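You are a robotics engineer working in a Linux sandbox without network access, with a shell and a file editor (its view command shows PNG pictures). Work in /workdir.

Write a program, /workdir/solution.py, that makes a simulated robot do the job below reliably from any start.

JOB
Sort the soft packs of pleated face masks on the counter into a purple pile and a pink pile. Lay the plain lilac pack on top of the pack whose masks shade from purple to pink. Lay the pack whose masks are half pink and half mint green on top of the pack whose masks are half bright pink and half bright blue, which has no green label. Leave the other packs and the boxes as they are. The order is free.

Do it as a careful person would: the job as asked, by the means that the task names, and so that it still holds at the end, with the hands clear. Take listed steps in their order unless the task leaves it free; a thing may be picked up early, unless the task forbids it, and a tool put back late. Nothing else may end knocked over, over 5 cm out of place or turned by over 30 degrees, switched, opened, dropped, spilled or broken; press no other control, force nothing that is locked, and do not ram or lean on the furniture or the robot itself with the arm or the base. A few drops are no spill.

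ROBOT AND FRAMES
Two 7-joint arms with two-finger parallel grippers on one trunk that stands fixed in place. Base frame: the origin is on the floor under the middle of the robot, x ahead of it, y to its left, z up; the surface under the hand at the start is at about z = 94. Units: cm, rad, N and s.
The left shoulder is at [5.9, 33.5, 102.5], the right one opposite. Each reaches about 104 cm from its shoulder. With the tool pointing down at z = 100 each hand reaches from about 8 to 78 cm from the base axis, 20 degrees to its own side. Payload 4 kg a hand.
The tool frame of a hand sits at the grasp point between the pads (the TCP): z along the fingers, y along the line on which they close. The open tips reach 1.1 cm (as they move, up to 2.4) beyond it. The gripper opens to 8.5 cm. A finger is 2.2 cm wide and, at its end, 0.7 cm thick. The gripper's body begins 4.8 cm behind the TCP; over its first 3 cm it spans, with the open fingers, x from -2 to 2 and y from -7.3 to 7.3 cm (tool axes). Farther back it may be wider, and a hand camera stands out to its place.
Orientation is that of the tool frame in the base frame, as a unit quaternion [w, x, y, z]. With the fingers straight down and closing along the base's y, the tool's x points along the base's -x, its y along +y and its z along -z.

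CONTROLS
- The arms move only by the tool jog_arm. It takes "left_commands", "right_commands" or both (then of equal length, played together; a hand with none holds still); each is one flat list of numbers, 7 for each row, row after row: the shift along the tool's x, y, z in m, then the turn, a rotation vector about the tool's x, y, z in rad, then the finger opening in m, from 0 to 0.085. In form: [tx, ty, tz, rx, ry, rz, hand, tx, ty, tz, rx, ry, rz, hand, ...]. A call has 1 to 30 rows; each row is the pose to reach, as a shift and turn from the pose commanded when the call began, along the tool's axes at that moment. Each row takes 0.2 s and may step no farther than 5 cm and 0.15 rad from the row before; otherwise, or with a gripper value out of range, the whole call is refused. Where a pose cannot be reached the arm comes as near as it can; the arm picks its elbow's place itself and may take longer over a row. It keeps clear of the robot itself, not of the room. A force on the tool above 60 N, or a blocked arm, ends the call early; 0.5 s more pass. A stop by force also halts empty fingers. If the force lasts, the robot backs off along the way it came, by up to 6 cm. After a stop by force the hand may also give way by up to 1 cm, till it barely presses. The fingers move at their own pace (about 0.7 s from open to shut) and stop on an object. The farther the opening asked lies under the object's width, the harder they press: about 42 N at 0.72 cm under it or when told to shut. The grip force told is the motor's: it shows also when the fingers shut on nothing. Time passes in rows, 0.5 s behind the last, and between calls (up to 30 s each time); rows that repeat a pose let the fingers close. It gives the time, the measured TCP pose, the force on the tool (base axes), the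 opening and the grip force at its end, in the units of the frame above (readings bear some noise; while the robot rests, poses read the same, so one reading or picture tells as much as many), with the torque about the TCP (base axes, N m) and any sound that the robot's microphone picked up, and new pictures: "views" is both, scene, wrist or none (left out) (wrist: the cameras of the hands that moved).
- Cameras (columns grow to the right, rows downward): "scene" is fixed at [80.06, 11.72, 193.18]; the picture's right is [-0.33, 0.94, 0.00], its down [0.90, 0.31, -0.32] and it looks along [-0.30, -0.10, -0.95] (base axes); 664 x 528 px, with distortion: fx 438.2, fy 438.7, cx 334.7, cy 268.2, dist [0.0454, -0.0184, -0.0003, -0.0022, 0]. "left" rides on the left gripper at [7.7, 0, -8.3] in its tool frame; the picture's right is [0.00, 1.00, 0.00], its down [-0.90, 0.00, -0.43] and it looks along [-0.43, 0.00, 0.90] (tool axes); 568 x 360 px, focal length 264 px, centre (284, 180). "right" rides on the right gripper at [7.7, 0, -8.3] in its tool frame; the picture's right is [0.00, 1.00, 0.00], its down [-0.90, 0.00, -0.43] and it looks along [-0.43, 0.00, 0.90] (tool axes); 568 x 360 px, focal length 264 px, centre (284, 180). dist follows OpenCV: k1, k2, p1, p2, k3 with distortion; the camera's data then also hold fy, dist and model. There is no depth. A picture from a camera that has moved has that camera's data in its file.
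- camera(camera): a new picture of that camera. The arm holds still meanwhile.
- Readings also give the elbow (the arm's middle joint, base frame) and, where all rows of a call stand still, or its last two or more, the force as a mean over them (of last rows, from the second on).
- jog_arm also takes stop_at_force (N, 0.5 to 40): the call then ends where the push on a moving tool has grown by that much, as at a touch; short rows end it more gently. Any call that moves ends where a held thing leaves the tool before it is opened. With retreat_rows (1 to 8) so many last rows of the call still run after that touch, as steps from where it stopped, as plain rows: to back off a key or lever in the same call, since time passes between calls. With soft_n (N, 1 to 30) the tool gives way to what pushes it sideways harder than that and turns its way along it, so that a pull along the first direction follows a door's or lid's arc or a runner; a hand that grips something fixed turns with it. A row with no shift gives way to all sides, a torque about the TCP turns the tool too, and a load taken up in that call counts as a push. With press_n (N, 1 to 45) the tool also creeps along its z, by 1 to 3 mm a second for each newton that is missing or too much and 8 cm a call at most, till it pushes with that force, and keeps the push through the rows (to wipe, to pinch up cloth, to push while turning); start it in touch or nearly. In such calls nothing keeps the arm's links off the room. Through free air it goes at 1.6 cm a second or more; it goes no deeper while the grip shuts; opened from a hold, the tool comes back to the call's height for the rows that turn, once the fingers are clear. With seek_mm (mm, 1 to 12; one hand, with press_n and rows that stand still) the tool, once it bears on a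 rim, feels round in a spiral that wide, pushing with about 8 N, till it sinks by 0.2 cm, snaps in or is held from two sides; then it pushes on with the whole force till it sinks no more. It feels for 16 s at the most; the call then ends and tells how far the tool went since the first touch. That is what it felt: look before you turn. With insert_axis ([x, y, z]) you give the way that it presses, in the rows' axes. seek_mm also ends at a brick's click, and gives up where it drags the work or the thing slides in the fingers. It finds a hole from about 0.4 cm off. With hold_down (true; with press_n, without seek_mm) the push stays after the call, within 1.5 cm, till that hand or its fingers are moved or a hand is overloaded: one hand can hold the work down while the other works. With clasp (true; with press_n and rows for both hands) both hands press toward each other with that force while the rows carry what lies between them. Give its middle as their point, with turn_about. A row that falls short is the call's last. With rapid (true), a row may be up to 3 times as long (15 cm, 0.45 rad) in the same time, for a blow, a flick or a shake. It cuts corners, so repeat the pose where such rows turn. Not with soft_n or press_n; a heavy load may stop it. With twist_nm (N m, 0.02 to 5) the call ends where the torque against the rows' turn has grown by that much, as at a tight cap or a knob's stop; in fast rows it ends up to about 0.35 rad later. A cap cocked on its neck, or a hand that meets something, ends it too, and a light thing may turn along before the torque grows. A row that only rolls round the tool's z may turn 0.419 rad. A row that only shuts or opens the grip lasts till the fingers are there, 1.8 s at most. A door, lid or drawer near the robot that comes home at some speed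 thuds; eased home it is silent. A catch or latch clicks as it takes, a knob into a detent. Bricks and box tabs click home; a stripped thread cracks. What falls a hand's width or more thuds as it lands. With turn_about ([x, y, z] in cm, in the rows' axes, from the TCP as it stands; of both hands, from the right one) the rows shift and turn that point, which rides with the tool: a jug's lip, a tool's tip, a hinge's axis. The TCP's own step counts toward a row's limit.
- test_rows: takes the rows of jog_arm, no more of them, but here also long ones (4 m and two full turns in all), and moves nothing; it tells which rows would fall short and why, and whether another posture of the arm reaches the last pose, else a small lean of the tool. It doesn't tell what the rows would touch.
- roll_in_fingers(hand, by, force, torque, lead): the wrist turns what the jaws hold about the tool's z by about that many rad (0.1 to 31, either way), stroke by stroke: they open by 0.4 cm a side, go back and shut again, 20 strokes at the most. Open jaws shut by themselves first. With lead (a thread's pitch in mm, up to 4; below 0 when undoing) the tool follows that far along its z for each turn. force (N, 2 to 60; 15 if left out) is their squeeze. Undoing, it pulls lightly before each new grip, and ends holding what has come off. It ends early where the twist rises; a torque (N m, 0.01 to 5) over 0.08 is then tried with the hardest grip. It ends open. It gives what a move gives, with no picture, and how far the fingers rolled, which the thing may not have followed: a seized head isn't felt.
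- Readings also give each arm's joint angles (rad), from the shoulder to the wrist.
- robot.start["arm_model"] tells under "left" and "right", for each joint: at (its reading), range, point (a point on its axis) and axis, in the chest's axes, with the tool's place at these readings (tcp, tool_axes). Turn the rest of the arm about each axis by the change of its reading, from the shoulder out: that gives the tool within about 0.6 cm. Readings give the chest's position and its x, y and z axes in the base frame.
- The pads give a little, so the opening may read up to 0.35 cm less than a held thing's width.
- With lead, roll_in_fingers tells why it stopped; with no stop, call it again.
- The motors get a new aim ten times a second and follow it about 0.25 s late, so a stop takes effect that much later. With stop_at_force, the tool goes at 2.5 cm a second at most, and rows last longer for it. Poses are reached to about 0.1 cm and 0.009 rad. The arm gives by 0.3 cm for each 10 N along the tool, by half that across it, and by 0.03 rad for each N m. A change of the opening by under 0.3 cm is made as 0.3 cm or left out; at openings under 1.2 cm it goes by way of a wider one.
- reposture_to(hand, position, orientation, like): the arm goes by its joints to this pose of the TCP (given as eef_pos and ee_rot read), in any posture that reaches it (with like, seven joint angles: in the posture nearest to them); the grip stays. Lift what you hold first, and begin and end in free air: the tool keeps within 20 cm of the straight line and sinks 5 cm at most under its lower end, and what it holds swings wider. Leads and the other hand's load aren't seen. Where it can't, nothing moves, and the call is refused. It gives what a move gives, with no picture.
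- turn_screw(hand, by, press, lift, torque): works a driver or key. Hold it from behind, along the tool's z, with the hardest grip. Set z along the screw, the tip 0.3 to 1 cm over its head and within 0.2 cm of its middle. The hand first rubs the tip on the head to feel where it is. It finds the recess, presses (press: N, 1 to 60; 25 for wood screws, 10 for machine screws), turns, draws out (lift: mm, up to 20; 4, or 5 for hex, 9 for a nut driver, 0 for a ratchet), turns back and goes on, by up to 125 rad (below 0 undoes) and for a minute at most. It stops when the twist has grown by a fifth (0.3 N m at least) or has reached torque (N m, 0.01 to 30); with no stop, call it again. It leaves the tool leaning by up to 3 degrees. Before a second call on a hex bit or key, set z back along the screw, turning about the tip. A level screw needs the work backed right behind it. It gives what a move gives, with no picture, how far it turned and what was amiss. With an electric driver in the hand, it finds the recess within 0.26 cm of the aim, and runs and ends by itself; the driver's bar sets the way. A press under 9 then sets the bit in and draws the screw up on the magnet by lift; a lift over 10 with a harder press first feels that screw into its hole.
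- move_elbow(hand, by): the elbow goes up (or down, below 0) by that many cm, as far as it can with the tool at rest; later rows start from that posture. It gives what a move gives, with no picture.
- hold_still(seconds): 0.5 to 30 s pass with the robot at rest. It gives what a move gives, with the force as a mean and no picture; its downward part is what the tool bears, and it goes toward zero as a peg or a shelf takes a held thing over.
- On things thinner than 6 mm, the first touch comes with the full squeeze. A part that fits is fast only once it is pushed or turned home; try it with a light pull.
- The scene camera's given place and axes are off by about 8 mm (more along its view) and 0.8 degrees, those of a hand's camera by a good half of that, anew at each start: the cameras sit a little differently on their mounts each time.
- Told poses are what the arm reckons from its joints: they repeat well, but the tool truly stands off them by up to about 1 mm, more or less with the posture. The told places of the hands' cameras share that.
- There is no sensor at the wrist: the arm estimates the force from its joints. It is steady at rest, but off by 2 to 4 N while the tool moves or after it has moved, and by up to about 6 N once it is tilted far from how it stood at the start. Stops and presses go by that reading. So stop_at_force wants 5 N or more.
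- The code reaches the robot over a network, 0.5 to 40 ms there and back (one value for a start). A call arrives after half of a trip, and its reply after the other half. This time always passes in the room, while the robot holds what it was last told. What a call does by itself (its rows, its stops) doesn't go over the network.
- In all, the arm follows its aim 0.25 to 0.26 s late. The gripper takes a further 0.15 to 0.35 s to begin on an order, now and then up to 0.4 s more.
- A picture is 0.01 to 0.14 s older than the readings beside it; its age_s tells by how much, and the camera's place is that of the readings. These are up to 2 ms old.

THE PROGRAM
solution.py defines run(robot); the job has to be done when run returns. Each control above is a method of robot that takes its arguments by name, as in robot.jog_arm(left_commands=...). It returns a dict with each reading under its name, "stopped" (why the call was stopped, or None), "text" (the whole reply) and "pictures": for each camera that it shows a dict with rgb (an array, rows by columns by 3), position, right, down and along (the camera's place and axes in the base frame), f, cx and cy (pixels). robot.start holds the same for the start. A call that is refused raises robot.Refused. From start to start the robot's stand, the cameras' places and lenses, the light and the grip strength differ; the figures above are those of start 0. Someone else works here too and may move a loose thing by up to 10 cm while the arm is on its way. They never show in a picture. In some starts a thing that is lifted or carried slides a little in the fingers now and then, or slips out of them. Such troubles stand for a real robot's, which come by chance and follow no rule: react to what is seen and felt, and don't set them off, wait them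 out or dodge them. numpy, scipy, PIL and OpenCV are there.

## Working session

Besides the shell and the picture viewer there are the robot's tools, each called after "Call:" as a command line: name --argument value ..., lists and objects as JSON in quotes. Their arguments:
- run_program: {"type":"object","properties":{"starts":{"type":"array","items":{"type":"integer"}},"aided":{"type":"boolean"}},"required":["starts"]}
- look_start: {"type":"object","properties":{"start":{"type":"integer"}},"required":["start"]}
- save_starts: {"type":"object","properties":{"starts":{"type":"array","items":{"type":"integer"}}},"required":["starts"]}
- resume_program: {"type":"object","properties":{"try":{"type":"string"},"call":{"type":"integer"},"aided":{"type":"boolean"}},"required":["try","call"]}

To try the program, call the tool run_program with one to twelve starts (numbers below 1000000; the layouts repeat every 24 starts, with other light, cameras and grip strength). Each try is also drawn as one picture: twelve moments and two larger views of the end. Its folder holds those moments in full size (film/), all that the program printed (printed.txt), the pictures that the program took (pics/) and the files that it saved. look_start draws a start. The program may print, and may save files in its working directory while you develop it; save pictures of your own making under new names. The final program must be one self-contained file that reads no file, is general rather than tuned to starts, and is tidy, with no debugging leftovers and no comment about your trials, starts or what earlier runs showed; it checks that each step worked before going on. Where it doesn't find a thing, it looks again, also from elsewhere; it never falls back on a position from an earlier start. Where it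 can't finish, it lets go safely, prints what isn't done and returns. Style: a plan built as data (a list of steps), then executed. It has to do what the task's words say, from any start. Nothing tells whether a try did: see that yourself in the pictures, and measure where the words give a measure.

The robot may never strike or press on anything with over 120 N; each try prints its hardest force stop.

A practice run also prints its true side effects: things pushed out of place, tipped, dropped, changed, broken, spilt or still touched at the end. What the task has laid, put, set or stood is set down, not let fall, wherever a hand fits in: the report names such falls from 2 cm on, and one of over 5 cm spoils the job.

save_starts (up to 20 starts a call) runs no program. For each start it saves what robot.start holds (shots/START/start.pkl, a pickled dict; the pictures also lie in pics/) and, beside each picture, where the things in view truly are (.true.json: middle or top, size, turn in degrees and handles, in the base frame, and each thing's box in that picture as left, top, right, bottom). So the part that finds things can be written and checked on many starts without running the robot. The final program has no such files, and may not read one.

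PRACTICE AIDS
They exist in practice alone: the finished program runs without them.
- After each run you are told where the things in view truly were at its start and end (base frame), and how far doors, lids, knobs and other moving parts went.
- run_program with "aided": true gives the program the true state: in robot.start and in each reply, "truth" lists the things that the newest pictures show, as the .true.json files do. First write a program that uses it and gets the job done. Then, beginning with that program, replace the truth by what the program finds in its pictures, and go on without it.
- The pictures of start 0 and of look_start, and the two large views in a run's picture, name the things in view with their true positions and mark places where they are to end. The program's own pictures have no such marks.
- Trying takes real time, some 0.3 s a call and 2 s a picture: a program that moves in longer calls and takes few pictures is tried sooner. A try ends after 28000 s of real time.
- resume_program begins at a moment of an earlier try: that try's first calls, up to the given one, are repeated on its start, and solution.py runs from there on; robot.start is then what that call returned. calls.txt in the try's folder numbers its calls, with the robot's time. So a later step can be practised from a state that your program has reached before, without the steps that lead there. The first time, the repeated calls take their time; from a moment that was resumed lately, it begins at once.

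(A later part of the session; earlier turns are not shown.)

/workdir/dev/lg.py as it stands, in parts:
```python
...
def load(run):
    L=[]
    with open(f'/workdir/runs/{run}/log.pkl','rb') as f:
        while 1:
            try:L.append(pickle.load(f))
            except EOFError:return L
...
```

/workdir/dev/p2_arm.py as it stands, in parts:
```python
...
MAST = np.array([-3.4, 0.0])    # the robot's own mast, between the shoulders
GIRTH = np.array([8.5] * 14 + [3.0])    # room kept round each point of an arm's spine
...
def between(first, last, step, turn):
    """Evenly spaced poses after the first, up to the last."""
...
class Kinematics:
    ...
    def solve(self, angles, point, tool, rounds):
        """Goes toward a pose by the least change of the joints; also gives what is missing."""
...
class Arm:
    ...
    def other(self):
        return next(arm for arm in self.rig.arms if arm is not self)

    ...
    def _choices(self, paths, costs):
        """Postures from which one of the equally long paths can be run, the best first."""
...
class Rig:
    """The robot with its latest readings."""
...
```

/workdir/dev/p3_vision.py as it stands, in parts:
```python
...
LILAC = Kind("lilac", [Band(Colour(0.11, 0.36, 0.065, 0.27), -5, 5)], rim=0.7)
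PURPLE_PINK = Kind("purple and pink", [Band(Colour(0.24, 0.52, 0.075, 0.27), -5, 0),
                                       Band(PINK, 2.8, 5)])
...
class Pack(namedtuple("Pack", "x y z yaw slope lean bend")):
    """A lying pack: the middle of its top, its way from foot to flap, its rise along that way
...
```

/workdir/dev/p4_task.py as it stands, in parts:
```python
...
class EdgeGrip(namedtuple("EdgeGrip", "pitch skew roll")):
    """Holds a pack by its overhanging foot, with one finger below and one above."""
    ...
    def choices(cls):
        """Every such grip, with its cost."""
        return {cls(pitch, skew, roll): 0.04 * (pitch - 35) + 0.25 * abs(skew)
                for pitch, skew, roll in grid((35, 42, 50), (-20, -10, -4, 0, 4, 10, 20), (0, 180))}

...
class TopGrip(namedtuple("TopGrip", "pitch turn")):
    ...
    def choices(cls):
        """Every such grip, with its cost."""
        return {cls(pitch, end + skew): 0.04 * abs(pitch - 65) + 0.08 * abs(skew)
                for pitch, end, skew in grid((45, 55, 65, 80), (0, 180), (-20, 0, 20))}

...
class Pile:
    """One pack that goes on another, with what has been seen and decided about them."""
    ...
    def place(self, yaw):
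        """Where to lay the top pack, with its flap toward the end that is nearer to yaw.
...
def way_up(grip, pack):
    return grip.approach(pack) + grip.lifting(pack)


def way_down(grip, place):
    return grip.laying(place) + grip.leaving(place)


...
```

```bash
cd /workdir; cat dev/dbg.py dev/ly.py dev/lg.py dev/ks4.py dev/ks3.py; ls runs | tail -12; python3 dev/ly.py 051
```

```text
np.set_printoptions(precision=1,suppress=True,linewidth=170)
import pickle,time
LOG=[];STEP=[''];LAST={}
_call=Rig.call
_init=Rig.__init__
def _dbg_init(self,robot):
    pickle.dump(dict(robot.start),open('start.pkl','wb'));_init(self,robot)
Rig.__init__=_dbg_init
def trace(*a):
    with open('trace.txt','a') as f:print(*a,file=f)
def _dbg_call(self,control,**a):
    _call(self,control,**a);L=self.readings
    LOG.append({k:v for k,v in L.items() if k not in('pictures','arm_model')}|{'control':control,'step':STEP[0],'pic':L['pictures'][a['camera']] if control=='camera' else None,'cam':a.get('camera')})
    with open('log.pkl','ab') as f:pickle.dump(LOG[-1],f)
    if control=='camera':return
    h=a.get('hand') or ('left' if 'left_commands' in a else 'right')
    extra=[l for l in L['text'].split('\n') if l and not l.startswith(('time','left_','right_','chest')) and 'joints allow' not in l]
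    trace(len(LOG),STEP[0],control[:4],L['time'],h,np.array(L[h+'_eef_pos']),'op',L[h+'_opening'],'F',L[h+'_wrist_force'],*extra,L['stopped'] or '')
    if (extra or L['stopped']) and 'as much as was asked' not in L['text']:print('!!',len(LOG),L['time'],[e[:130] for e in extra])
Rig.call=_dbg_call
def T(rig,n):
    return ([t for t in rig.readings.get('truth',[]) if t['name'].startswith(n)] or [{}])[0]
def _wrap(f):
    def g(*a):
        if not(f.__name__=='survey' and STEP[0]=='inspect' and DEPTH[0]):STEP[0]=f.__name__
        DEPTH[0]+=1
        try:f(*a)
        finally:
            DEPTH[0]-=1
            if f.__name__=='lay' and DEPTH[0]:STEP[0]='let_go'
        if f.__name__=='choose_grip':trace('GRIP',a[1].arm.name,type(a[1].grip).__name__,np.array(a[1].grip))
    g.__name__=f.__name__;return g
DEPTH=[0]
for _n in 'survey choose_grip take lift carry lay let_go inspect free_hand'.split():globals()[_n]=_wrap(globals()[_n])
_imp=Matcher.improve
def _dbg_imp(self,*a):
    p,g=_imp(self,*a);trace('   fit',len(LOG),self.kind.name,np.array(p[:4]),np.array2string(np.r_[p[4:],9,g],precision=2),'foot',np.array2string(p.at(-12.5),precision=2));return p,g
Matcher.improve=_dbg_imp
"""true error of each lay, and the pivot in the fingers"""
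import sys;sys.path.insert(0,'/workdir/dev')
from lg import *
import glob,os
def wrap(d,p=360):return (d+p/2)%p-p/2
runs=[os.path.basename(r) for a in sys.argv[1:] for r in sorted(glob.glob('/workdir/runs/'+a+'*'))]
for h,n,b,byaw in(('left','lilac','purple',113),('right','pink and g','pink and b',191)):
  for run in runs:
    L=load(run);o=[run,h[0]];B=None
    g=[x for x in open(f'/workdir/runs/{run}/trace.txt') if x.startswith('GRIP '+h)];o.append(''.join(x[x.index('['):].strip() for x in g))
    def st(l):
        p=np.array(l[h+'_eef_pos']);A=Rotation.from_quat(np.roll(l[h+'_ee_rot'],-1)).as_matrix();tip=p+2.4*A[:,2];t=T(l,n)
        if 'corners' not in t:return None
        k=ends(t,tip);f=k[2:].mean(0);e=k[2]-k[3];d=k[:2].mean(0)-f;c=k.mean(0)
        return (tip-f)@A[:,2],np.degrees(np.arctan((e@A[:,2])/(e@A[:,0]))),wrap(np.degrees(np.arctan2(d[1],d[0]))-byaw,180),np.array(t['centre']),np.linalg.norm(tip-f)
    for i,l in enumerate(L):
        if T(l,b):B=np.array(T(l,b)['centre'])
        if l['control']=='camera' or i==0 or np.abs(np.array(l[h+'_eef_pos'])-L[i-1][h+'_eef_pos']).max()<.1:continue
        s=st(l)
        if s is None or B is None:continue
        u=np.array([np.cos(np.radians(byaw+180)),np.sin(np.radians(byaw+180))]);e=(s[3]-B)[:2];e='%.1f %.1f %.0f'%(e@u,u[0]*e[1]-u[1]*e[0],s[2])
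        if l['step']=='lift':o+=['| d %.1f p %.0f'%s[:2]]
        if l['step']=='lay' and L[i+1]['cam']:o+=['| lay d %.1f p %.0f'%s[:2],'e',e]
        if l['step']=='let_go' and (i==len(L)-1 or L[i+1]['step']!='let_go'):o+=['| END',e]
        if l['step']=='let_go' and l['stopped']:o+=['TOUCH']
    print(*o)
import pickle,sys,numpy as np
from scipy.spatial.transform import Rotation
np.set_printoptions(precision=1,suppress=True,linewidth=200)
def load(run):
    L=[]
    with open(f'/workdir/runs/{run}/log.pkl','rb') as f:
        while 1:
            try:L.append(pickle.load(f))
            except EOFError:return L
def T(l,n):return ([t for t in l.get('truth',[]) if t['name'].startswith(n)] or [{}])[0]
def ends(t,tip):
    k=np.array(t['corners'])
    if np.linalg.norm(k[0]-k[1])>np.linalg.norm(k[1]-k[2]):k=np.roll(k,1,0)
    if np.linalg.norm(k[:2].mean(0)-tip)<np.linalg.norm(k[2:].mean(0)-tip):k=np.roll(k,2,0)
    return k
if __name__=='__main__':
    L=load(sys.argv[1]);h=sys.argv[2];n={'left':'lilac','right':'pink and g'}[h] if len(sys.argv)<4 else sys.argv[3];last=None
    for i,l in enumerate(L):
        p=np.array(l[h+'_eef_pos'])
        if l['control']=='camera' or (last is not None and np.abs(last-p).max()<.02):continue
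        last=p;A=Rotation.from_quat(np.roll(l[h+'_ee_rot'],-1)).as_matrix();tip=p+2.4*A[:,2];t=T(l,n)
        u=A[:,2]*[1,1,0];u/=np.linalg.norm(u)+1e-9;M=np.array([u,np.cross([0,0,1],u),[0,0,1]])
        o=[i+1,l['step'][:6],round(l['time']),tip,l[h+'_opening']]
        if t:o+=['c',M@(t['centre']-tip)]
        if 'corners' in t:k=ends(t,tip);o+=['flap',M@(k[:2].mean(0)-tip),'foot',M@(k[2]-tip),M@(k[3]-tip),t['top_z']]
        print(*o)
"""why does the re-check after the hover fail"""
from ks import *
np.set_printoptions(precision=2,suppress=True,linewidth=200)
def parts(J,angles,other):
    spine=J.spine(angles);joints=np.minimum(angles-J.low,J.high-angles);joints[:,3]*=2.5
    _,s,u,_,l,w,_=angles.T
    dc=np.hypot([s,s,w],[w,np.cos(u),np.cos(l)])
    apart=np.linalg.norm(spine[:,:,None]-other,axis=3)-GIRTH-GIRTH[:,None]
    return np.array([12*joints.min(1),.5+8*dc.min(0),np.linalg.norm(spine[...,:2]-MAST,axis=2).min(1)-9,np.linalg.norm(spine[:,4,:2]-MAST,axis=1)-16,spine[:,4:10,2].min(1)-108,apart.min((1,2))])[:,0]
def walk(arm,path,angles=None,verbose=True):
    angles=arm.angles if angles is None else angles;other=arm.other.spine;prev=arm.pose;rows=[]
    for k,pose in enumerate(path):
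        worst=None
        for p in between(prev,pose,4,.2):
            angles,miss=arm.joints.solve(angles,p.point[None],p.axes[None],3);r=np.r_[parts(arm.joints,angles,other),-miss[0]]
            worst=r if worst is None else np.minimum(worst,r)
        prev=pose
        if verbose:print(k,pose.point,angles[0],worst)
if __name__=='__main__':
    n=53;rig=Rig(R0(n));L=lg.load('039_start53');arm=rig.arms[0]
    print(arm.joints.low,arm.joints.high)
    for i,g in((4,EdgeGrip(42,0,180)),(10,EdgeGrip(50,0,180))):
        rig.readings.update({k:v for k,v in L[i].items() if k.startswith(('left','right'))})
        pile=Pile(LILAC,PURPLE_PINK);pile.bottom=Pack(66.5,-9.8,96.6,113.2,.08,-.21,-.33);aim=pile.place(-67)
        top=Pack(34.9,16.7,102,-.5,0,.01,-.1)
        print(arm.angles,arm.can_follow(whole_way(g,top,aim)))
        walk(arm,whole_way(g,top,aim))
from ks import *
import time
np.set_printoptions(precision=2,suppress=True,linewidth=200)
ww=lambda g,a,b:way_up(g,a)+way_down(g,b)
def job(a):
    n,i=a;rig,J=mk(n);arm=rig.arms[i];o=[];rg=np.random.default_rng(n)
    for k in range(3):
        G,C=zip(*EdgeGrip.choices().items());paths=[ww(g,*J[i]) for g in G];t=time.time();c=arm._choices(paths,C)[0];t=time.time()-t
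        P=[ww(G[c.number],*[Pack(*rg.normal(p,(.5,.5,.4,1.5,0,0,0))) for p in J[i]]) for _ in range(40)]
        r=arm._room_along(rg.normal(c.angles,.03,(40,7)),*stack(P))
        o.append(f'{n} {arm.name} {np.array(G[c.number])} {np.percentile(r,[0,10,50])} {c.angles} {t:.1f}')
    return '\n'.join(o)
from multiprocessing import Pool
print(*Pool().map(job,[(n,i) for i in(0,1) for n in range(4)]),sep='\n')
047_start58
048_start58
049_start58
050_start54
051_start54
051_start58
051_start61
051_start62
051_start63
051_start64
051_start65
051_start66
051_start54 l [ 42   0 180] | d 2.9 p 3 | lay d 2.9 p 7 e 0.9 3.2 4 | END 1.4 3.2 3
051_start58 l [ 42   0 180] | d 2.0 p 1 | lay d 1.5 p 3 e -0.0 0.8 -3 | END 0.4 0.8 -4
051_start61 l [ 42   0 180][ 50   0 180][ 50   0 180][ 50   0 180][65  0] | d 1.8 p 43 | lay d 3.7 p -24 e 0.2 0.6 -5 | END 0.5 1.0 -7
051_start62 l [ 42   0 180] | d 2.8 p -2 | lay d 2.4 p -15 e -0.9 -3.3 -19 | lay d 2.8 p -28 e -2.2 0.3 -11 | END 4.3 5.5 -12 | lay d 3.0 p -22 e -2.6 1.2 -5 | END -2.5 0.5 -5
051_start63 l [50  0  0] | d 3.7 p 1 | lay d 3.6 p -3 e -0.8 1.1 -1 | END -0.8 0.8 -2
051_start64 l [ 50   0 180][ 50   0 180] | d 3.5 p -1 | lay d 3.4 p 0 e -0.4 0.7 -3 | END 0.2 0.5 -3
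051_start65 l [ 50   0 180][ 50   0 180][ 50   0 180][ 42   0 180] | d 2.9 p 7 | lay d 2.8 p 7 e 0.8 2.3 6 | END 1.3 2.2 5
051_start66 l [ 42   0 180] | d 3.0 p -1 | lay d 2.9 p 1 e -0.7 0.4 -3 | END -0.2 0.4 -3
051_start54 r [35  0  0] | d 2.9 p 12 | lay d 2.6 p 13 e 0.2 -2.2 -15 | END 0.2 -2.2 -15
051_start58 r [35  0  0] | d 3.6 p 11 | lay d 3.5 p 22 e -1.8 -4.3 -23 | lay d 3.4 p 22 e 0.3 -0.1 -1 | END 0.0 -0.3 1
051_start61 r [35  0  0] | d 2.8 p -1 | lay d 2.7 p 2 e 0.4 -0.9 -2 | END 0.2 -0.9 -1
051_start62 r [35  0  0] | d 3.2 p -3 | lay d 3.0 p -7 e -0.2 1.2 8 | END -0.4 1.2 9
051_start63 r [35  0  0] | d 3.5 p -1 | lay d 3.2 p -2 e -0.2 0.4 3 | END 0.1 0.8 1
051_start64 r [50  0  0] | d 2.7 p -3 | lay d 2.4 p -7 e 0.5 0.7 8 | END 0.2 0.9 7
051_start65 r [35  0  0] | d 3.2 p 5 | lay d 3.4 p 9 e -0.8 -1.4 -7 | END -0.2 -1.3 -7
051_start66 r [35  0  0] | d 3.7 p 3 | lay d 2.8 p 10 e -0.2 -3.0 -9 | lay d 2.8 p 5 e -0.3 1.0 6 | END -0.0 0.9 8
```

```bash
cd /workdir; cat runs/051_start54/trace.txt | cut -c1-200 | head -70; cat runs/051_start54/printed.txt
```

```text
1 survey repo 6.0 left [ 42.8  45.9 128.9] op 8.53 F [-0.1, -0.1, 1.4] 
2 survey repo 10.9 right [ 42.8 -41.5 129. ] op 8.53 F [-3.8, 2.7, -1.1] 
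   fit 4 lilac [ 45.3  17.7 101.9  -0.4] [-0.   -0.04 -0.1   9.    0.71  0.54] foot [ 32.77  17.76 102.38]
   fit 4 purple and pink [ 76.8  -9.7  96.7 112.4] [ 0.03 -0.18  0.02  9.    0.83  0.76] foot [ 81.59 -21.25  96.24]
5 choose_grip repo 27.2 left [ 33.   17.7 120.8] op 8.53 F [-0.9, 0.0, 0.1] 
GRIP left EdgeGrip [ 42   0 180]
   fit 7 lilac [ 44.9  16.9 102.1   0.2] [ 0.    0.04 -0.03  9.    0.87  0.61] foot [ 32.35  16.87 102.2 ]
8 take jog_ 29.1 left [ 37.6  20.8 110. ] op 8.53 F [0.2, 1.0, 1.5] 
   fit 10 lilac [ 44.6  16.8 102.1  -1. ] [ 0.    0.04 -0.03  9.    0.76  0.61] foot [ 32.15  17.06 102.2 ]
11 take jog_ 31.4 left [ 32.2  17.1 103.3] op 8.53 F [-0.6, 0.1, 1.4] 
   fit 12 lilac [ 44.7  16.9 101.6  -1. ] [ 0.    0.   -0.03  9.    0.6   0.61] foot [ 32.23  17.15 101.66]
13 take jog_ 33.0 left [ 37.   17.  102.7] op 8.53 F [-0.1, 0.3, 1.2] 
14 take jog_ 37.3 left [ 33.6  17.1 103.5] op 0.17 F [-0.1, 1.1, 0.5] 
15 lift jog_ 42.6 left [ 51.8  16.8 127.6] op 0.17 F [1.0, 0.4, 1.4] 
   fit 16 lilac [91.2 29.9 89.9  9. ] [0.11 0.06 0.09 9.   0.34] foot [78.88 27.92 88.11]
17 carry jog_ 47.8 left [ 78.8 -11.5 120.1] op 0.17 F [-0.1, 0.9, 1.0] 
   fit 19 purple and pink [ 77.   -9.9  96.7 111. ] [ 0.03 -0.18  0.02  9.    0.14  0.76] foot [ 81.46 -21.57  96.24]
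20 lay jog_ 54.5 left [ 73.7   0.9 100.5] op 0.17 F [0.1, 0.1, 1.2] 
   fit 21 lilac [ 78.9  -9.7  98.  -63.2] [-0.03  0.18 -0.5   9.    0.59] foot [ 73.42   1.15 100.4 ]
22 let_go jog_ 56.8 left [ 74.3  -0.2 101.2] op 5.04 F [0.7, 0.5, -0.4] 
23 let_go jog_ 59.1 left [ 73.7   1.  100.3] op 5.04 F [0.1, -0.3, 1.6] 
24 let_go jog_ 61.0 left [ 72.9   3.3 100.6] op 5.04 F [0.2, -0.4, 0.7] 
   fit 25 lilac [ 78.7 -10.6  98.  -64.3] [-0.03  0.18 -0.5   9.    0.68] foot [ 73.45   0.32 100.4 ]
26 let_go jog_ 64.3 left [ 72.    5.5 118.3] op 5.04 F [0.3, 0.2, 0.4] 
27 inspect jog_ 65.6 left [ 72.    5.5 118.3] op 8.53 F [0.3, 0.2, 0.4] 
28 inspect repo 69.9 left [ 42.8  45.9 128.9] op 8.53 F [1.9, 0.6, 1.2] 
   fit 30 lilac [ 79.3 -10.1  97.4 -63.2] [-0.08  0.21 -0.1   9.    0.54  0.72] foot [73.63  1.06 98.81]
   fit 32 pink and green [ 45.5 -10.9  99.9  -0.3] [-0.01 -0.03 -0.12  9.    0.79  0.51] foot [ 33.06 -10.84 100.49]
   fit 32 pink and blue [  83.4   16.7   96.3 -170.7] [-0.08  0.04 -0.09  9.    0.77  0.73] foot [95.7  18.7  97.64]
33 choose_grip repo 79.5 right [ 33.  -10.8 119.4] op 8.53 F [-0.1, -0.1, -1.1] 
GRIP right EdgeGrip [35  0  0]
   fit 35 pink and green [ 45.5 -11.1  99.8   1. ] [ 0.02 -0.06 -0.18  9.    0.77  0.68] foot [ 33.03 -11.36 100.36]
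36 take jog_ 81.7 right [ 38.  -15.3 108.8] op 8.53 F [1.0, -0.9, -0.3] 
   fit 38 pink and green [ 45.7 -11.   99.8   0.4] [ 0.02 -0.06 -0.18  9.    0.67  0.76] foot [ 33.29 -11.1  100.36]
39 take jog_ 83.9 right [ 33.2 -11.2 101.9] op 8.53 F [-0.6, 2.3, -1.1] 
   fit 40 pink and green [ 45.3 -10.7 100.7   0.4] [ 0.02 -0.05 -0.18  9.    0.68  0.52] foot [ 32.82 -10.79 101.27]
41 take jog_ 85.2 right [ 36.6 -10.8 102.8] op 8.53 F [0.6, 1.0, -2.9] 
42 take jog_ 89.6 right [ 33.4 -10.7 103.1] op 0.17 F [0.6, -0.3, -1.8] 
43 lift jog_ 94.7 right [ 51.6 -10.7 126.5] op 0.13 F [-0.5, 1.5, -2.9] 
   fit 44 pink and green [ 67.4  -9.6  98.4 118.1] [0.01 0.06 0.17 9.   0.18] foot [ 73.23 -20.57  97.59]
45 carry jog_ 99.1 right [ 85.9  17.  121.5] op 0.13 F [-0.1, 1.8, -1.3] 
   fit 47 pink and blue [  83.3   16.7   96.3 -172.4] [-0.08  0.04 -0.09  9.    0.76  0.21] foot [95.67 18.38 97.64]
48 lay jog_ 105.5 right [72. 15. 99.] op 0.17 F [1.4, 0.2, -0.9] 
   fit 49 pink and green [84.1 14.8 97.4 -4.3] [ 0.08 -0.04 -0.5   9.    0.61] foot [71.97 15.66 98.49]
50 let_go jog_ 107.8 right [73.3 15.2 99.7] op 5.0 F [-1.3, -0.8, 0.2] 
51 let_go jog_ 110.1 right [72.  15.1 98.7] op 5.0 F [-0.5, 0.2, -0.3] 
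52 let_go jog_ 112.0 right [69.7 14.7 98.9] op 5.0 F [-0.4, 0.1, -1.0] 
   fit 53 pink and green [84.3 14.9 97.4 -5.1] [ 0.08 -0.04 -0.5   9.    0.56] foot [72.25 15.99 98.49]
54 let_go jog_ 115.3 right [ 67.3  14.3 116.5] op 5.0 F [-1.4, 0.8, -0.8] 
55 inspect jog_ 116.5 right [ 67.3  14.3 117.1] op 8.48 F [-1.3, -1.8, -1.8] 
56 inspect repo 121.5 right [ 42.8 -41.5 128.9] op 8.48 F [-3.1, 2.2, -0.2] 
   fit 58 pink and green [84.4 14.8 97.3 -4.5] [0.07 0.   0.04 9.   0.75 0.72] foot [71.96 15.82 96.23]
   fit 60 lilac [ 79.3 -10.1  97.3 -63.5] [-0.08  0.21 -0.08  9.    0.54  0.71] foot [73.68  1.06 98.66]
Done: the lilac pack on the purple and pink pack.
Done: the pink and green pack on the pink and blue pack.
```

```bash
cd /workdir; cat dev/ks.py; python3 - <<'E'
import sys;sys.path.insert(0,'dev')
from lg import *
np.set_printoptions(precision=2)
for r in('051_start61','051_start65','051_start64'):
    L=load(r)
    for i,l in enumerate(L[:26]):
        if l['control']!='camera':print(r,i+1,l['step'],l['control'],l['left_eef_pos'],l['left_joint angles'])
E
```

```text
import sys;sys.path.insert(0,'/workdir/dev')
from cam import load
for f in('p1_head','p3_vision','p2_arm','p4_task'):exec(open(f'/workdir/dev/{f}.py').read())
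import lg
LEAN=0;mount_error=lambda*a:np.zeros(3)
OFF=[(0,0),(-5,-5),(5,-5),(0,-5)]
class R0:
    def __init__(s,n):s.start=load(n)
def mk(n):
    rig=Rig(R0(n));L=lg.load('029_start%d'%(28+n%4));l=[l for l in L if l['cam']][0];rig.readings.update({k:v for k,v in l.items() if k.startswith(('left','right'))})
    dx,dy=OFF[n%4]
    return rig,[(Pack(40+dx,22+dy,101.6,0,0,0,0),Pack(71.6+dx,-4.8+dy,96.5,-67,-.05,.2,0)),(Pack(40+dx,-6+dy,100.8,0,0,0,0),Pack(78.2+dx,21.3+dy,96.3,11,.09,0,0))]
def room(arm,path):
    c=arm._choices([path],[0])
    if not c:return -1
    A=np.array([x.angles for x in c]);P=np.array([[p.point for p in path]]*len(A));Tt=np.array([[p.axes for p in path]]*len(A))
    return arm._room_along(A,P,Tt).max()
def job(a):
    n,i=a;rig,J=mk(n);arm=rig.arms[i];top,pl=J[i];o=[]
    for skew,turn in((0,0),(0,8),(0,-8),(10,0),(-10,0)):
        o.append(f'{n} {arm.name} skew{skew} turn{turn} '+' | '.join(' '.join('%4.1f'%room(arm,whole_way(EdgeGrip(p,skew,r),top,pl._replace(yaw=pl.yaw+turn))) for p in(35,42,50)) for r in(0,180)))
    return '\n'.join(o)
if __name__=='__main__':
    from multiprocessing import Pool
    print(*Pool().map(job,[(n,i) for i in(0,1) for n in range(4)]),sep='\n')
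051_start61 1 survey reposture_to [42.82, 45.9, 128.91] [1.564, -0.773, 1.436, 1.07, -0.105, 1.77, 1.175]
051_start61 2 survey jog_arm [42.8, 45.89, 128.92] [1.564, -0.771, 1.435, 1.072, -0.105, 1.77, 1.175]
051_start61 3 survey reposture_to [42.8, 45.89, 128.93] [1.564, -0.773, 1.435, 1.072, -0.105, 1.77, 1.175]
051_start61 6 choose_grip reposture_to [22.98, 17.22, 120.35] [2.028, -0.354, 0.063, 1.95, 0.808, 1.848, -0.3]
051_start61 9 survey reposture_to [42.75, 45.97, 128.87] [1.583, -0.831, 1.325, 1.068, -0.007, 1.766, 1.091]
051_start61 12 choose_grip reposture_to [23.23, 17.19, 119.82] [2.058, -0.38, 0.178, 1.885, 0.747, 1.831, -0.223]
051_start61 15 survey reposture_to [42.8, 45.98, 128.89] [1.59, -0.833, 1.33, 1.063, -0.009, 1.773, 1.093]
051_start61 18 choose_grip reposture_to [23.21, 16.4, 120.21] [2.094, -0.34, 0.227, 1.848, 0.747, 1.85, -0.251]
051_start61 21 survey reposture_to [42.79, 45.92, 128.89] [1.587, -0.831, 1.33, 1.066, -0.01, 1.768, 1.089]
051_start61 24 choose_grip reposture_to [23.19, 17.29, 119.75] [2.021, -0.382, 0.155, 1.888, 0.74, 1.817, -0.201]
051_start65 1 survey reposture_to [42.79, 45.88, 128.9] [1.576, -0.805, 1.372, 1.068, -0.049, 1.768, 1.122]
051_start65 2 survey reposture_to [42.78, 45.89, 128.9] [1.576, -0.805, 1.372, 1.068, -0.047, 1.768, 1.122]
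051_start65 5 choose_grip reposture_to [22.97, 17.3, 120.58] [2.056, -0.391, 0.159, 1.866, 0.747, 1.848, -0.195]
051_start65 8 survey reposture_to [42.76, 45.9, 128.87] [1.583, -0.833, 1.321, 1.072, -0.005, 1.763, 1.091]
051_start65 11 choose_grip reposture_to [23.03, 17.63, 120.69] [2.004, -0.4, 0.124, 1.869, 0.742, 1.834, -0.162]
051_start65 14 survey reposture_to [42.75, 45.93, 128.86] [1.585, -0.829, 1.328, 1.068, -0.009, 1.768, 1.089]
051_start65 17 choose_grip reposture_to [22.97, 17.52, 120.5] [2.03, -0.393, 0.145, 1.869, 0.742, 1.841, -0.182]
051_start65 20 survey reposture_to [42.78, 45.92, 128.85] [1.588, -0.831, 1.325, 1.065, -0.003, 1.77, 1.086]
051_start65 23 choose_grip reposture_to [22.75, 17.27, 121.2] [2.185, -0.361, 0.143, 1.925, 0.824, 1.925, -0.337]
051_start65 26 take jog_arm [27.37, 20.86, 110.36] [2.175, -0.456, 0.244, 2.327, 0.869, 1.663, -0.513]
051_start64 1 survey jog_arm [40.84, 21.19, 117.01] [-0.091, 0.162, -0.515, 1.306, 0.08, 1.693, 2.735]
051_start64 2 survey reposture_to [42.78, 45.91, 128.91] [-1.499, 0.691, -1.475, 1.011, -0.237, 1.798, 1.281]
051_start64 3 survey jog_arm [42.79, 45.88, 128.91] [-1.499, 0.689, -1.475, 1.011, -0.237, 1.798, 1.281]
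051_start64 4 survey reposture_to [42.79, 45.89, 128.91] [-1.499, 0.689, -1.475, 1.011, -0.237, 1.798, 1.281]
051_start64 7 choose_grip reposture_to [28.02, 22.2, 120.74] [1.752, -0.51, 0.143, 1.909, 0.777, 1.731, 0.072]
051_start64 10 survey reposture_to [42.79, 45.96, 128.85] [1.588, -0.831, 1.33, 1.065, -0.009, 1.77, 1.089]
051_start64 13 choose_grip reposture_to [28.05, 22.26, 120.69] [1.368, -0.494, 0.0, 1.909, 0.684, 1.566, 0.248]
051_start64 16 take jog_arm [32.51, 25.72, 109.44] [1.354, -0.55, 0.209, 2.283, 0.808, 1.208, 0.175]
051_start64 19 take jog_arm [27.6, 21.69, 102.65] [1.332, -0.387, -0.045, 2.454, 0.777, 1.079, -0.202]
051_start64 21 take jog_arm [32.25, 22.04, 101.72] [1.292, -0.34, 0.166, 2.466, 0.909, 0.911, -0.115]
051_start64 22 take jog_arm [28.73, 22.0, 103.69] [1.344, -0.407, 0.01, 2.433, 0.798, 1.091, -0.159]
051_start64 23 lift jog_arm [46.91, 22.18, 127.98] [1.237, -0.396, 0.274, 2.046, 1.321, 1.012, 0.115]
051_start64 25 carry jog_arm [73.16, -7.37, 120.64] [2.873, -0.88, 2.096, 1.157, 2.55, -0.546, -0.166]
```

```bash
cd /workdir; for r in 61 64 65 62; do echo == $r; cat runs/051_start$r/printed.txt | cut -c1-220; head -8 runs/051_start$r/trace.txt | cut -c1-260; done; head -12 runs/051_start61/calls.txt | cut -c1-300
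```

```text
== 61
take failed: the lilac pack is out of this grip's reach
take failed: the lilac pack is out of this grip's reach
take failed: the lilac pack is out of this grip's reach
take failed: the lilac pack is out of this grip's reach
Done: the lilac pack on the purple and pink pack.
Done: the pink and green pack on the pink and blue pack.
1 survey repo 5.8 left [ 42.8  45.9 128.9] op 8.52 F [-0.6, 1.9, -0.1] 
2 survey jog_ 6.7 right [ 42.7 -17.1 117. ] op 8.52 F [-0.8, -0.4, -1.1] 
3 survey repo 11.2 right [ 42.8 -41.5 129. ] op 8.52 F [1.8, -0.7, 3.0] 
   fit 5 lilac [ 35.3  17.3 101.7   0.2] [ 0.   -0.04 -0.05  9.    0.63  0.6 ] foot [ 22.79  17.29 101.92]
   fit 5 purple and pink [ 66.8  -9.9  96.9 112.2] [-0.01 -0.17  0.24  9.    0.76  0.83] foot [ 71.46 -21.4   96.02]
6 choose_grip repo 20.7 left [ 23.   17.2 120.3] op 8.52 F [-2.2, 0.2, 1.2] 
GRIP left EdgeGrip [ 42   0 180]
   fit 8 lilac [ 35.   17.1 101.7  -0.4] [0.01 0.02 0.03 9.   0.8  0.6 ] foot [ 22.51  17.23 101.4 ]
== 64
take failed: the lilac pack is out of this grip's reach
Done: the lilac pack on the purple and pink pack.
Done: the pink and green pack on the pink and blue pack.
1 survey jog_ 1.7 left [ 40.8  21.2 117. ] op 8.51 F [0.5, -0.1, 0.6] 
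2 survey repo 6.7 left [ 42.8  45.9 128.9] op 8.51 F [0.2, 1.8, -0.1] 
3 survey jog_ 7.7 right [ 45.1  -9.  117. ] op 8.51 F [0.3, -0.6, 0.3] 
4 survey repo 12.7 right [ 42.8 -41.5 129. ] op 8.51 F [-0.3, -0.7, 0.7] 
   fit 6 lilac [ 40.1  22.2 102.3   0.1] [-0.02 -0.01 -0.1   9.    0.63  0.59] foot [ 27.65  22.19 102.91]
   fit 6 purple and pink [ 71.4  -5.3  97.1 112.1] [ 0.02 -0.17  0.03  9.    0.83  0.79] foot [ 76.1  -16.83  96.7 ]
7 choose_grip repo 26.7 left [ 28.   22.2 120.7] op 8.51 F [0.0, 0.4, 1.2] 
GRIP left EdgeGrip [ 50   0 180]
== 65
take failed: the lilac pack is out of this grip's reach
take failed: the lilac pack is out of this grip's reach
take failed: the lilac pack is out of this grip's reach
Done: the lilac pack on the purple and pink pack.
Done: the pink and green pack on the pink and blue pack.
1 survey repo 5.9 left [ 42.8  45.9 128.9] op 8.51 F [1.4, -0.3, 1.1] 
2 survey repo 10.7 right [ 42.8 -41.5 129. ] op 8.51 F [-0.7, 1.0, -2.9] 
   fit 4 lilac [ 35.   17.3 101.8  -0.4] [-0.02 -0.   -0.18  9.    0.68  0.62] foot [ 22.54  17.36 102.85]
   fit 4 purple and pink [ 66.2 -10.   97.  112.8] [ 0.02 -0.17  0.11  9.    0.82  0.81] foot [ 70.99 -21.54  96.3 ]
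5 choose_grip repo 19.9 left [ 23.   17.3 120.6] op 8.51 F [-0.8, -2.6, -0.8] 
GRIP left EdgeGrip [ 50   0 180]
   fit 7 lilac [ 34.7  16.9 102.    0.3] [-0.02  0.01 -0.02  9.    0.85  0.64] foot [ 22.21  16.83 102.4 ]
8 survey repo 24.9 left [ 42.8  45.9 128.9] op 8.51 F [0.1, -1.1, 0.7] 
== 62
Done: the lilac pack on the purple and pink pack.
Done: the pink and green pack on the pink and blue pack.
1 survey jog_ 1.7 left [ 34.2  15.6 117. ] op 8.51 F [-1.1, 0.7, -0.5] 
2 survey repo 6.7 left [ 42.8  45.9 128.9] op 8.51 F [-2.0, -0.5, -0.6] 
3 survey repo 11.6 right [ 42.8 -41.5 129. ] op 8.51 F [-1.8, 0.8, -1.2] 
   fit 5 lilac [ 45.   17.8 102.    0.5] [ 0.   -0.12 -0.11  9.    0.72  0.47] foot [ 32.47  17.69 102.47]
   fit 5 purple and pink [ 76.3 -10.   96.8 112.4] [ 0.03 -0.18  0.02  9.    0.82  0.79] foot [ 81.04 -21.55  96.32]
6 choose_grip repo 27.5 left [ 32.7  17.7 120.9] op 8.51 F [-1.5, -0.7, -1.3] 
GRIP left EdgeGrip [ 42   0 180]
   fit 8 lilac [ 45.1  17.1 101.6  -0.6] [ 0.02  0.06 -0.05  9.    0.81  0.6 ] foot [ 32.58  17.18 101.64]
1 5.8 s reposture_to
2 6.7 s jog_arm
3 11.2 s reposture_to
4 11.2 s camera
5 11.2 s camera
6 20.7 s reposture_to
7 20.7 s camera
8 20.7 s camera
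9 25.8 s reposture_to
10 25.9 s camera
11 25.9 s camera
12 34.6 s reposture_to
```

```bash
cd /workdir/dev; cat > ks6.py <<'E'
from ks import *
import pickle
np.set_printoptions(precision=2,suppress=True,linewidth=200)
ww=lambda g,a,b:way_up(g,a)+way_down(g,b)
class RS:
    def __init__(s,run):s.start=pickle.load(open(f'/workdir/runs/{run}/start.pkl','rb'))
def parts(J,angles,other):
    spine=J.spine(angles);joints=np.minimum(angles-J.low,J.high-angles);joints[:,3]*=2.5
    apart=np.linalg.norm(spine[:,:,None]-other,axis=3)-GIRTH-GIRTH[:,None]
    return np.array([12*joints.min(1),8*np.hypot(angles[:,1],np.cos(angles[:,2])),8*np.abs(angles[:,5]),np.linalg.norm(spine[...,:2]-MAST,axis=2).min(1)-9,np.linalg.norm(spine[:,4,:2]-MAST,axis=1)-16,spine[:,4:10,2].min(1)-108,apart.min((1,2))])[:,0]
def walk(arm,path,angles=None,prev=None):
    angles=arm.angles if angles is None else angles;other=arm.other.spine;prev=prev or arm.pose
    for k,pose in enumerate(path):
        worst=None
        for p in between(prev,pose,4,.2):
            angles,miss=arm.joints.solve(angles,p.point[None],p.axes[None],3);r=np.r_[parts(arm.joints,angles,other),-miss[0]]
            worst=r if worst is None else np.minimum(worst,r)
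        prev=pose
        print(k,pose.point,angles[0],worst)
def setr(rig,l):rig.readings.update({k:v for k,v in l.items() if k.startswith(('left','right'))})
if __name__=='__main__':
    run='051_start61';rig=Rig(RS(run));L=lg.load(run);arm=rig.arms[0];setr(rig,L[4])
    print(arm.joints.low,arm.joints.high)
    pile=Pile(LILAC,PURPLE_PINK);pile.bottom=Pack(66.8,-9.9,96.9,112.2,-.01,-.17,.24);aim=pile.place(-67);top=Pack(35.3,17.3,101.7,.2,0,-.04,-.05)
    G,C=zip(*EdgeGrip.choices().items());paths=[ww(g,top,aim) for g in G]
    ch=arm._choices(paths,C);print(len(ch))
    for c in ch[:12]:print(round(c.merit,2),np.array(G[c.number]),c.angles)
    c=ch[0];walk(arm,paths[c.number],c.angles[None],paths[c.number][0])
    setr(rig,L[6]);print(arm.angles);walk(arm,ww(EdgeGrip(42,0,180),Pack(35,17.1,101.7,-.4,.01,.02,.03),aim))
E
python3 ks6.py
```

```text
[-3.05 -2.2  -3.05  0.03 -3.05 -2.04 -3.05] [3.05 2.2  3.05 2.53 3.05 2.04 3.05]
199
1.06 [ 50   0 180] [ 2.17 -0.4   0.23  1.89  0.76  1.87 -0.26]
1.06 [ 50   0 180] [ 2.17 -0.4   0.23  1.89  0.76  1.87 -0.26]
0.82 [ 42   0 180] [ 2.21 -0.36  0.16  1.96  0.83  1.91 -0.36]
0.77 [ 42   0 180] [ 2.22 -0.37  0.17  1.96  0.83  1.92 -0.37]
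0.74 [ 50   0 180] [ 2.24 -0.41  0.26  1.89  0.77  1.89 -0.29]
0.67 [50  0  0] [-0.93  0.39 -2.81  1.88 -2.34 -1.83 -0.22]
0.55 [50  0  0] [-0.89  0.39 -2.8   1.88 -2.33 -1.84 -0.24]
0.5 [ 42   0 180] [ 2.28 -0.37  0.2   1.96  0.83  1.94 -0.39]
0.49 [42  0  0] [-0.89  0.36 -2.88  1.95 -2.27 -1.87 -0.33]
0.46 [50  0  0] [-0.95  0.39 -2.82  1.88 -2.34 -1.82 -0.21]
0.37 [42  0  0] [-0.86  0.36 -2.86  1.95 -2.27 -1.88 -0.34]
0.26 [42  0  0] [-0.83  0.36 -2.84  1.95 -2.26 -1.89 -0.35]
0 [ 23.22  17.26 119.72] [ 2.17 -0.4   0.23  1.89  0.76  1.87 -0.26] [ 2.1   8.42 14.94  9.46 33.83 33.3  39.84 -0.  ]
1 [ 28.2   21.28 109.22] [ 2.15 -0.54  0.36  2.27  0.84  1.62 -0.36] [ 2.82  8.5  12.93 10.87 35.31 24.93 40.02 -0.  ]
2 [ 23.22  17.26 107.72] [ 2.19 -0.36  0.29  2.26  0.75  1.54 -0.51] [ 5.6   8.17 12.3   9.46 32.08 23.43 36.09 -0.  ]
3 [ 23.22  17.26 102.32] [ 2.18 -0.28  0.34  2.41  0.78  1.34 -0.63] [ 3.72  7.87 10.71  9.46 28.91 18.03 35.22 -0.  ]
4 [ 27.02  17.27 102.32] [ 2.13 -0.31  0.46  2.41  0.88  1.27 -0.52] [ 3.52  7.57 10.17 11.17 30.25 18.03 35.93 -0.  ]
5 [ 25.13  17.26 106.43] [ 2.17 -0.26  0.25  2.39  0.86  1.48 -0.68] [ 3.83  7.87 11.02  8.84 28.24 18.27 35.76 -0.  ]
6 [ 26.13  17.27 110.43] [ 2.16 -0.33  0.25  2.29  0.87  1.59 -0.55] [ 5.37  8.11 12.32  8.99 29.85 20.34 36.39 -0.  ]
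7 [ 29.01  17.28 114.31] [ 2.14 -0.37  0.28  2.23  0.98  1.66 -0.45] [ 4.61  8.21 13.03  9.4  32.   23.44 37.8  -0.  ]
8 [ 32.9   17.29 118.18] [ 2.12 -0.41  0.35  2.17  1.11  1.67 -0.32] [ 4.42  8.2  13.36 10.27 33.58 25.57 39.52 -0.  ]
9 [ 36.76  17.31 121.97] [ 2.1  -0.43  0.41  2.14  1.26  1.66 -0.24] [ 4.46  8.1  13.27 11.51 34.71 27.1  41.42 -0.  ]
10 [ 41.63  17.32 127.75] [ 2.08 -0.45  0.5   2.05  1.43  1.61 -0.09] [ 4.79  7.91 12.91 13.26 35.61 28.97 43.61 -0.  ]
11 [ 68.57 -11.99 120.95] [ 2.87 -1.26  1.29  1.31  1.22  0.56  1.67] [ 2.19  6.49  2.95 16.62 36.94  8.12 32.13 -0.04]
12 [ 68.78 -12.5  117.53] [ 2.88 -1.27  1.33  1.31  1.23  0.57  1.67] [ 2.07 10.33  4.53 24.84 48.19  7.58 32.32 -0.  ]
13 [ 67.14  -8.48 115.34] [ 2.82 -1.21  1.32  1.34  1.17  0.73  1.67] [ 2.48  9.91  5.19 24.85 48.47  8.71 33.57 -0.  ]
14 [ 65.7   -4.95 112.08] [ 2.77 -1.18  1.34  1.38  1.13  0.85  1.68] [ 3.16  9.65  6.34 24.87 48.89 10.38 36.18 -0.  ]
15 [ 64.49  -1.99 107.66] [ 2.7  -1.2   1.36  1.47  1.14  0.86  1.66] [ 3.85  9.7   6.84 24.88 49.76 10.19 39.02 -0.  ]
16 [ 63.68  -0.01 103.17] [ 2.65 -1.24  1.41  1.57  1.18  0.82  1.64] [ 4.54  9.89  6.57 24.9  51.06  8.71 41.97 -0.  ]
17 [ 63.3    0.91 100.34] [ 2.62 -1.28  1.44  1.63  1.22  0.77  1.63] [ 5.2  10.26  6.2  24.92 52.55  7.33 45.23 -0.  ]
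18 [ 63.53   0.37 100.91] [ 2.64 -1.27  1.44  1.61  1.21  0.78  1.63] [ 5.01 10.2   6.27 24.92 52.23  7.63 44.6  -0.  ]
19 [ 63.8  -0.3 101.1] [ 2.82 -1.14  1.5   1.35  1.09  1.11  1.69] [ 2.8   9.16  7.54 24.86 47.47 10.37 42.43 -0.  ]
20 [ 63.27   1.   100.1 ] [ 2.78 -1.15  1.49  1.4   1.1   1.08  1.68] [ 3.29  9.23  8.68 24.87 48.31 12.19 43.75 -0.  ]
21 [ 62.4    3.13 100.4 ] [ 2.72 -1.14  1.47  1.45  1.09  1.09  1.68] [ 4.01  9.19  8.69 24.89 49.17 12.45 45.16 -0.  ]
22 [ 61.46   5.43 118.1 ] [ 2.65 -1.    1.24  1.24  0.91  1.25  1.79] [ 4.28  8.41  8.93 24.9  47.55 13.58 43.33 -0.  ]
[[ 2.03 -0.35  0.06  1.95  0.81  1.85 -0.3 ]]
0 [ 22.68  17.19 119.85] [ 2.03 -0.35  0.05  1.97  0.8   1.84 -0.32] [ 2.41  8.48 14.73  8.62 32.65 32.57 39.3  -0.  ]
1 [ 27.71  21.15 109.35] [ 2.01 -0.46  0.18  2.35  0.87  1.56 -0.44] [ 3.2   8.56 12.49  9.85 33.91 22.07 39.47 -0.  ]
2 [ 22.68  17.19 107.85] [ 2.04 -0.27  0.07  2.32  0.77  1.52 -0.62] [ 5.68  8.26 12.19  8.62 29.15 20.57 35.65 -0.  ]
3 [ 22.68  17.19 102.45] [ 2.04 -0.16  0.08  2.46  0.8   1.34 -0.78] [ 2.22  8.08 10.72  8.61 24.83 15.17 34.7  -0.  ]
4 [ 26.48  17.16 102.45] [ 1.96 -0.2   0.19  2.48  0.92  1.25 -0.68] [ 1.53  8.01 10.03  9.64 26.33 15.17 35.23 -0.  ]
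5 [ 24.83  17.17 106.31] [ 2.   -0.24  0.1   2.39  0.85  1.44 -0.65] [ 2.87  8.11 10.78  8.91 27.42 16.69 35.43 -0.  ]
6 [ 25.83  17.16 110.31] [ 1.99 -0.32  0.13  2.29  0.86  1.54 -0.5 ] [ 5.76  8.26 11.9   9.04 29.81 20.21 36.28 -0.  ]
7 [ 28.71  17.14 114.19] [ 1.97 -0.35  0.16  2.23  0.96  1.59 -0.4 ] [ 5.46  8.36 12.52  9.43 31.91 23.31 37.63 -0.  ]
8 [ 32.6   17.12 118.06] [ 1.95 -0.39  0.24  2.17  1.08  1.59 -0.28] [ 5.41  8.36 12.7  10.24 33.31 25.44 39.38 -0.  ]
9 [ 36.46  17.09 121.85] [ 1.92 -0.4   0.3   2.14  1.23  1.56 -0.21] [ 5.56  8.27 12.5  11.42 34.19 26.97 41.24 -0.  ]
10 [ 41.33  17.06 127.63] [ 1.9  -0.41  0.4   2.05  1.38  1.5  -0.08] [ 6.05  8.07 12.02 13.12 34.78 28.85 43.47 -0.  ]
11 [ 68.57 -11.99 120.95] [ 2.98 -0.73  2.29  1.3   2.13 -0.49  0.09] [ 0.85  4.71  0.34 16.47 35.04 19.4  32.09 -0.09]
12 [ 68.78 -12.5  117.53] [ 3.02 -0.75  2.33  1.31  2.16 -0.48  0.08] [ 0.45  8.15  3.83 24.81 35.39 17.56 32.28 -0.  ]
13 [ 67.14  -8.48 115.34] [ 3.03 -0.64  2.49  1.33  2.29 -0.61 -0.11] [ 0.26  8.15  4.35 24.8  32.34 18.78 33.54 -0.  ]
14 [ 65.7   -4.95 112.08] [ 3.05 -0.59  2.59  1.37  2.4  -0.69 -0.21] [ 0.1   8.23  5.22 24.8  30.74 20.26 36.14 -0.  ]
15 [ 64.49  -1.99 107.66] [ 3.01 -0.59  2.6   1.46  2.41 -0.68 -0.15] [ 0.36  8.3   5.41 24.8  31.01 17.87 38.98 -0.  ]
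16 [ 63.68  -0.01 103.17] [ 2.96 -0.62  2.58  1.55  2.39 -0.62 -0.06] [ 0.85  8.34  4.93 24.81 32.   14.24 41.93 -0.  ]
17 [ 63.3    0.91 100.34] [ 2.92 -0.65  2.55  1.61  2.35 -0.56  0.04] [ 1.62  8.44  4.46 24.83 34.49 11.41 45.19 -0.  ]
18 [ 63.53   0.37 100.91] [ 2.94 -0.65  2.56  1.59  2.36 -0.57  0.01] [ 1.38  8.45  4.54 24.82 34.05 11.98 44.56 -0.  ]
19 [ 63.8  -0.3 101.1] [ 3.05 -0.61  2.77  1.36  2.79 -0.81 -0.51] [ 0.    8.79  5.51 24.8  31.19 15.27 46.02 -9.9 ]
20 [ 63.27   1.   100.1 ] [ 3.05 -0.62  2.69  1.4   2.84 -0.77 -0.52] [ 0.    8.76  6.2  24.8  31.51 17.14 47.78 -5.15]
21 [ 62.4    3.13 100.4 ] [ 3.05 -0.6   2.65  1.44  2.83 -0.78 -0.49] [ 0.    8.54  6.21 24.8  30.86 17.44 45.56 -0.56]
22 [ 61.46   5.43 118.1 ] [ 2.9  -0.43  2.56  1.23  2.71 -1.08 -0.5 ] [ 0.37  7.55  6.66 24.8  28.45 20.4  43.29 -0.  ]
```

```bash
cd /workdir; grep -n "test_rows" -r dev/*.py | head; grep -l "test_rows" runs/*/calls.txt | head -20; grep -h -i -E "fall short|falls short|would be reached|reach" runs/00*/printed.txt runs/01*/printed.txt | cut -c1-420 | sort | uniq -c | sort -rn | head -20; cat dev/simik.py | head -40
```

```text
dev/e1.py:9:    r=robot.test_rows(right_commands=[float(v) for r in rows for v in r]);print(r)
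runs/003_start0/calls.txt
      1 {'stopped': None, 'text': 'right hand would fall short: row 2, 3, 4, 5, 6, 7, 8, 9, 10 (row 2: joint 4 at its end (1 is at the shoulder); short by 2.2 cm and 0.122 rad; another posture of the arm reaches the last pose)', 'right hand would fall short': 'row 2, 3, 4, 5, 6, 7, 8, 9, 10 (row 2: joint 4 at its end (1 is at the shoulder); short by 2.2 cm and 0.122 rad; another posture of the arm reaches the last pose)', 't
      1 [ 0.6 -0.4  0. ] 100.9 | [-3.3 -1.6  1.8] 106.9 | [-3.2 -1.7  1.7] 106.8 | [-3.  -1.8  1.3] 106.6 | !! 10 57.7 ['left hand out of reach, approached as far as the arm can: row 3 (row 3: joint 4 at its end (1 is at the shoulder); short by 0.6 cm and 0.14 rad)'] None
      1 TROUBLE hold_down the free hand cannot reach the pile
      1 MOVED 61 reach pink and blue mask pack [82.8 17.2 96. ] [82.1 19.  95.9]
      1 1.4 right (-1, 50, 10, 0) MOVED 61 reach lilac mask pack [73.  -2.7 96.6] [73.  -2.6 96. ]
      1      | right hand out of reach, approached as far as the arm can: row 4 (row 4: joint 4, 6 at its end (1 is at the shoulder); short by 1.2 cm and 0.0 rad)
      1      | right hand out of reach, approached as far as the arm can: row 2 (row 2: joint 4 at its end (1 is at the shoulder); short by 1.0 cm and 0.0 rad)
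      1      | right hand out of reach, approached as far as the arm can: row 17 (row 17: joint 4 at its end (1 is at the shoulder); short by 0.7 cm and 0.0 rad)
      1      | left hand out of reach, approached as far as the arm can: row 5 (row 5: joint 1, 5 at its end (1 is at the shoulder); short by 1.6 cm and 0.14 rad)
      1      | left hand out of reach, approached as far as the arm can: row 4 (row 4: joint 3, 7 at its end (1 is at the shoulder); short by 1.2 cm and 0.017 rad)
      1      | left hand out of reach, approached as far as the arm can: row 3 (row 3: joint 7 at its end (1 is at the shoulder); short by 0.5 cm and 0.052 rad)
      1      | left hand out of reach, approached as far as the arm can: row 2 (row 2: joint 3, 7 at its end (1 is at the shoulder); short by 1.2 cm and 0.017 rad)
      1      | left hand out of reach, approached as far as the arm can: row 2 (row 2: joint 3, 7 at its end (1 is at the shoulder); short by 1.1 cm and 0.017 rad)
import sys,re;sys.path.insert(0,'dev')
from kin import *
np.set_printoptions(precision=2,suppress=True,linewidth=170)
def segd2(a,b,c):
    a=a[:2];b=b[:2];d=b-a;t=np.clip((c-a)@d/(d@d+1e-9),0,1);return np.linalg.norm(a+t*d-c)
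for run,s in(('008_start1',1),('008_start0',0),('008_start2',2)):
    st=pickle.load(open(f'shots/{s}/start.pkl','rb'))
    L=[l for l in open(f'runs/{run}/printed.txt') if ' q [' in l]
    Q=[np.array(re.search(r'q \[(.*?)\]',l).group(1).split(),float) for l in L]
    for h,i in(('left',9),('right',26)):
        a=Arm(st,h);q=Q[i];p0,R0,_,_=a.fk(q);p1,R1,P1,_=a.fk(Q[i+1]);rv=Rot.from_matrix(R0.T@R1).as_rotvec();m=99
        for f in np.linspace(0,1,30):
            q,e=a.ik(p0+f*(p1-p0),R0@Rot.from_rotvec(rv*f).as_matrix(),q,0);P=a.fk(q)[2]
            m=min(m,segd2(P[1],P[3],np.array([-3.4,0])),segd2(P[3],P[5],np.array([-3.4,0])))
        print(run,h,'pred',q,'true',Q[i+1],'elbow',P[3],P1[3],'mast dist',round(m,1))
```

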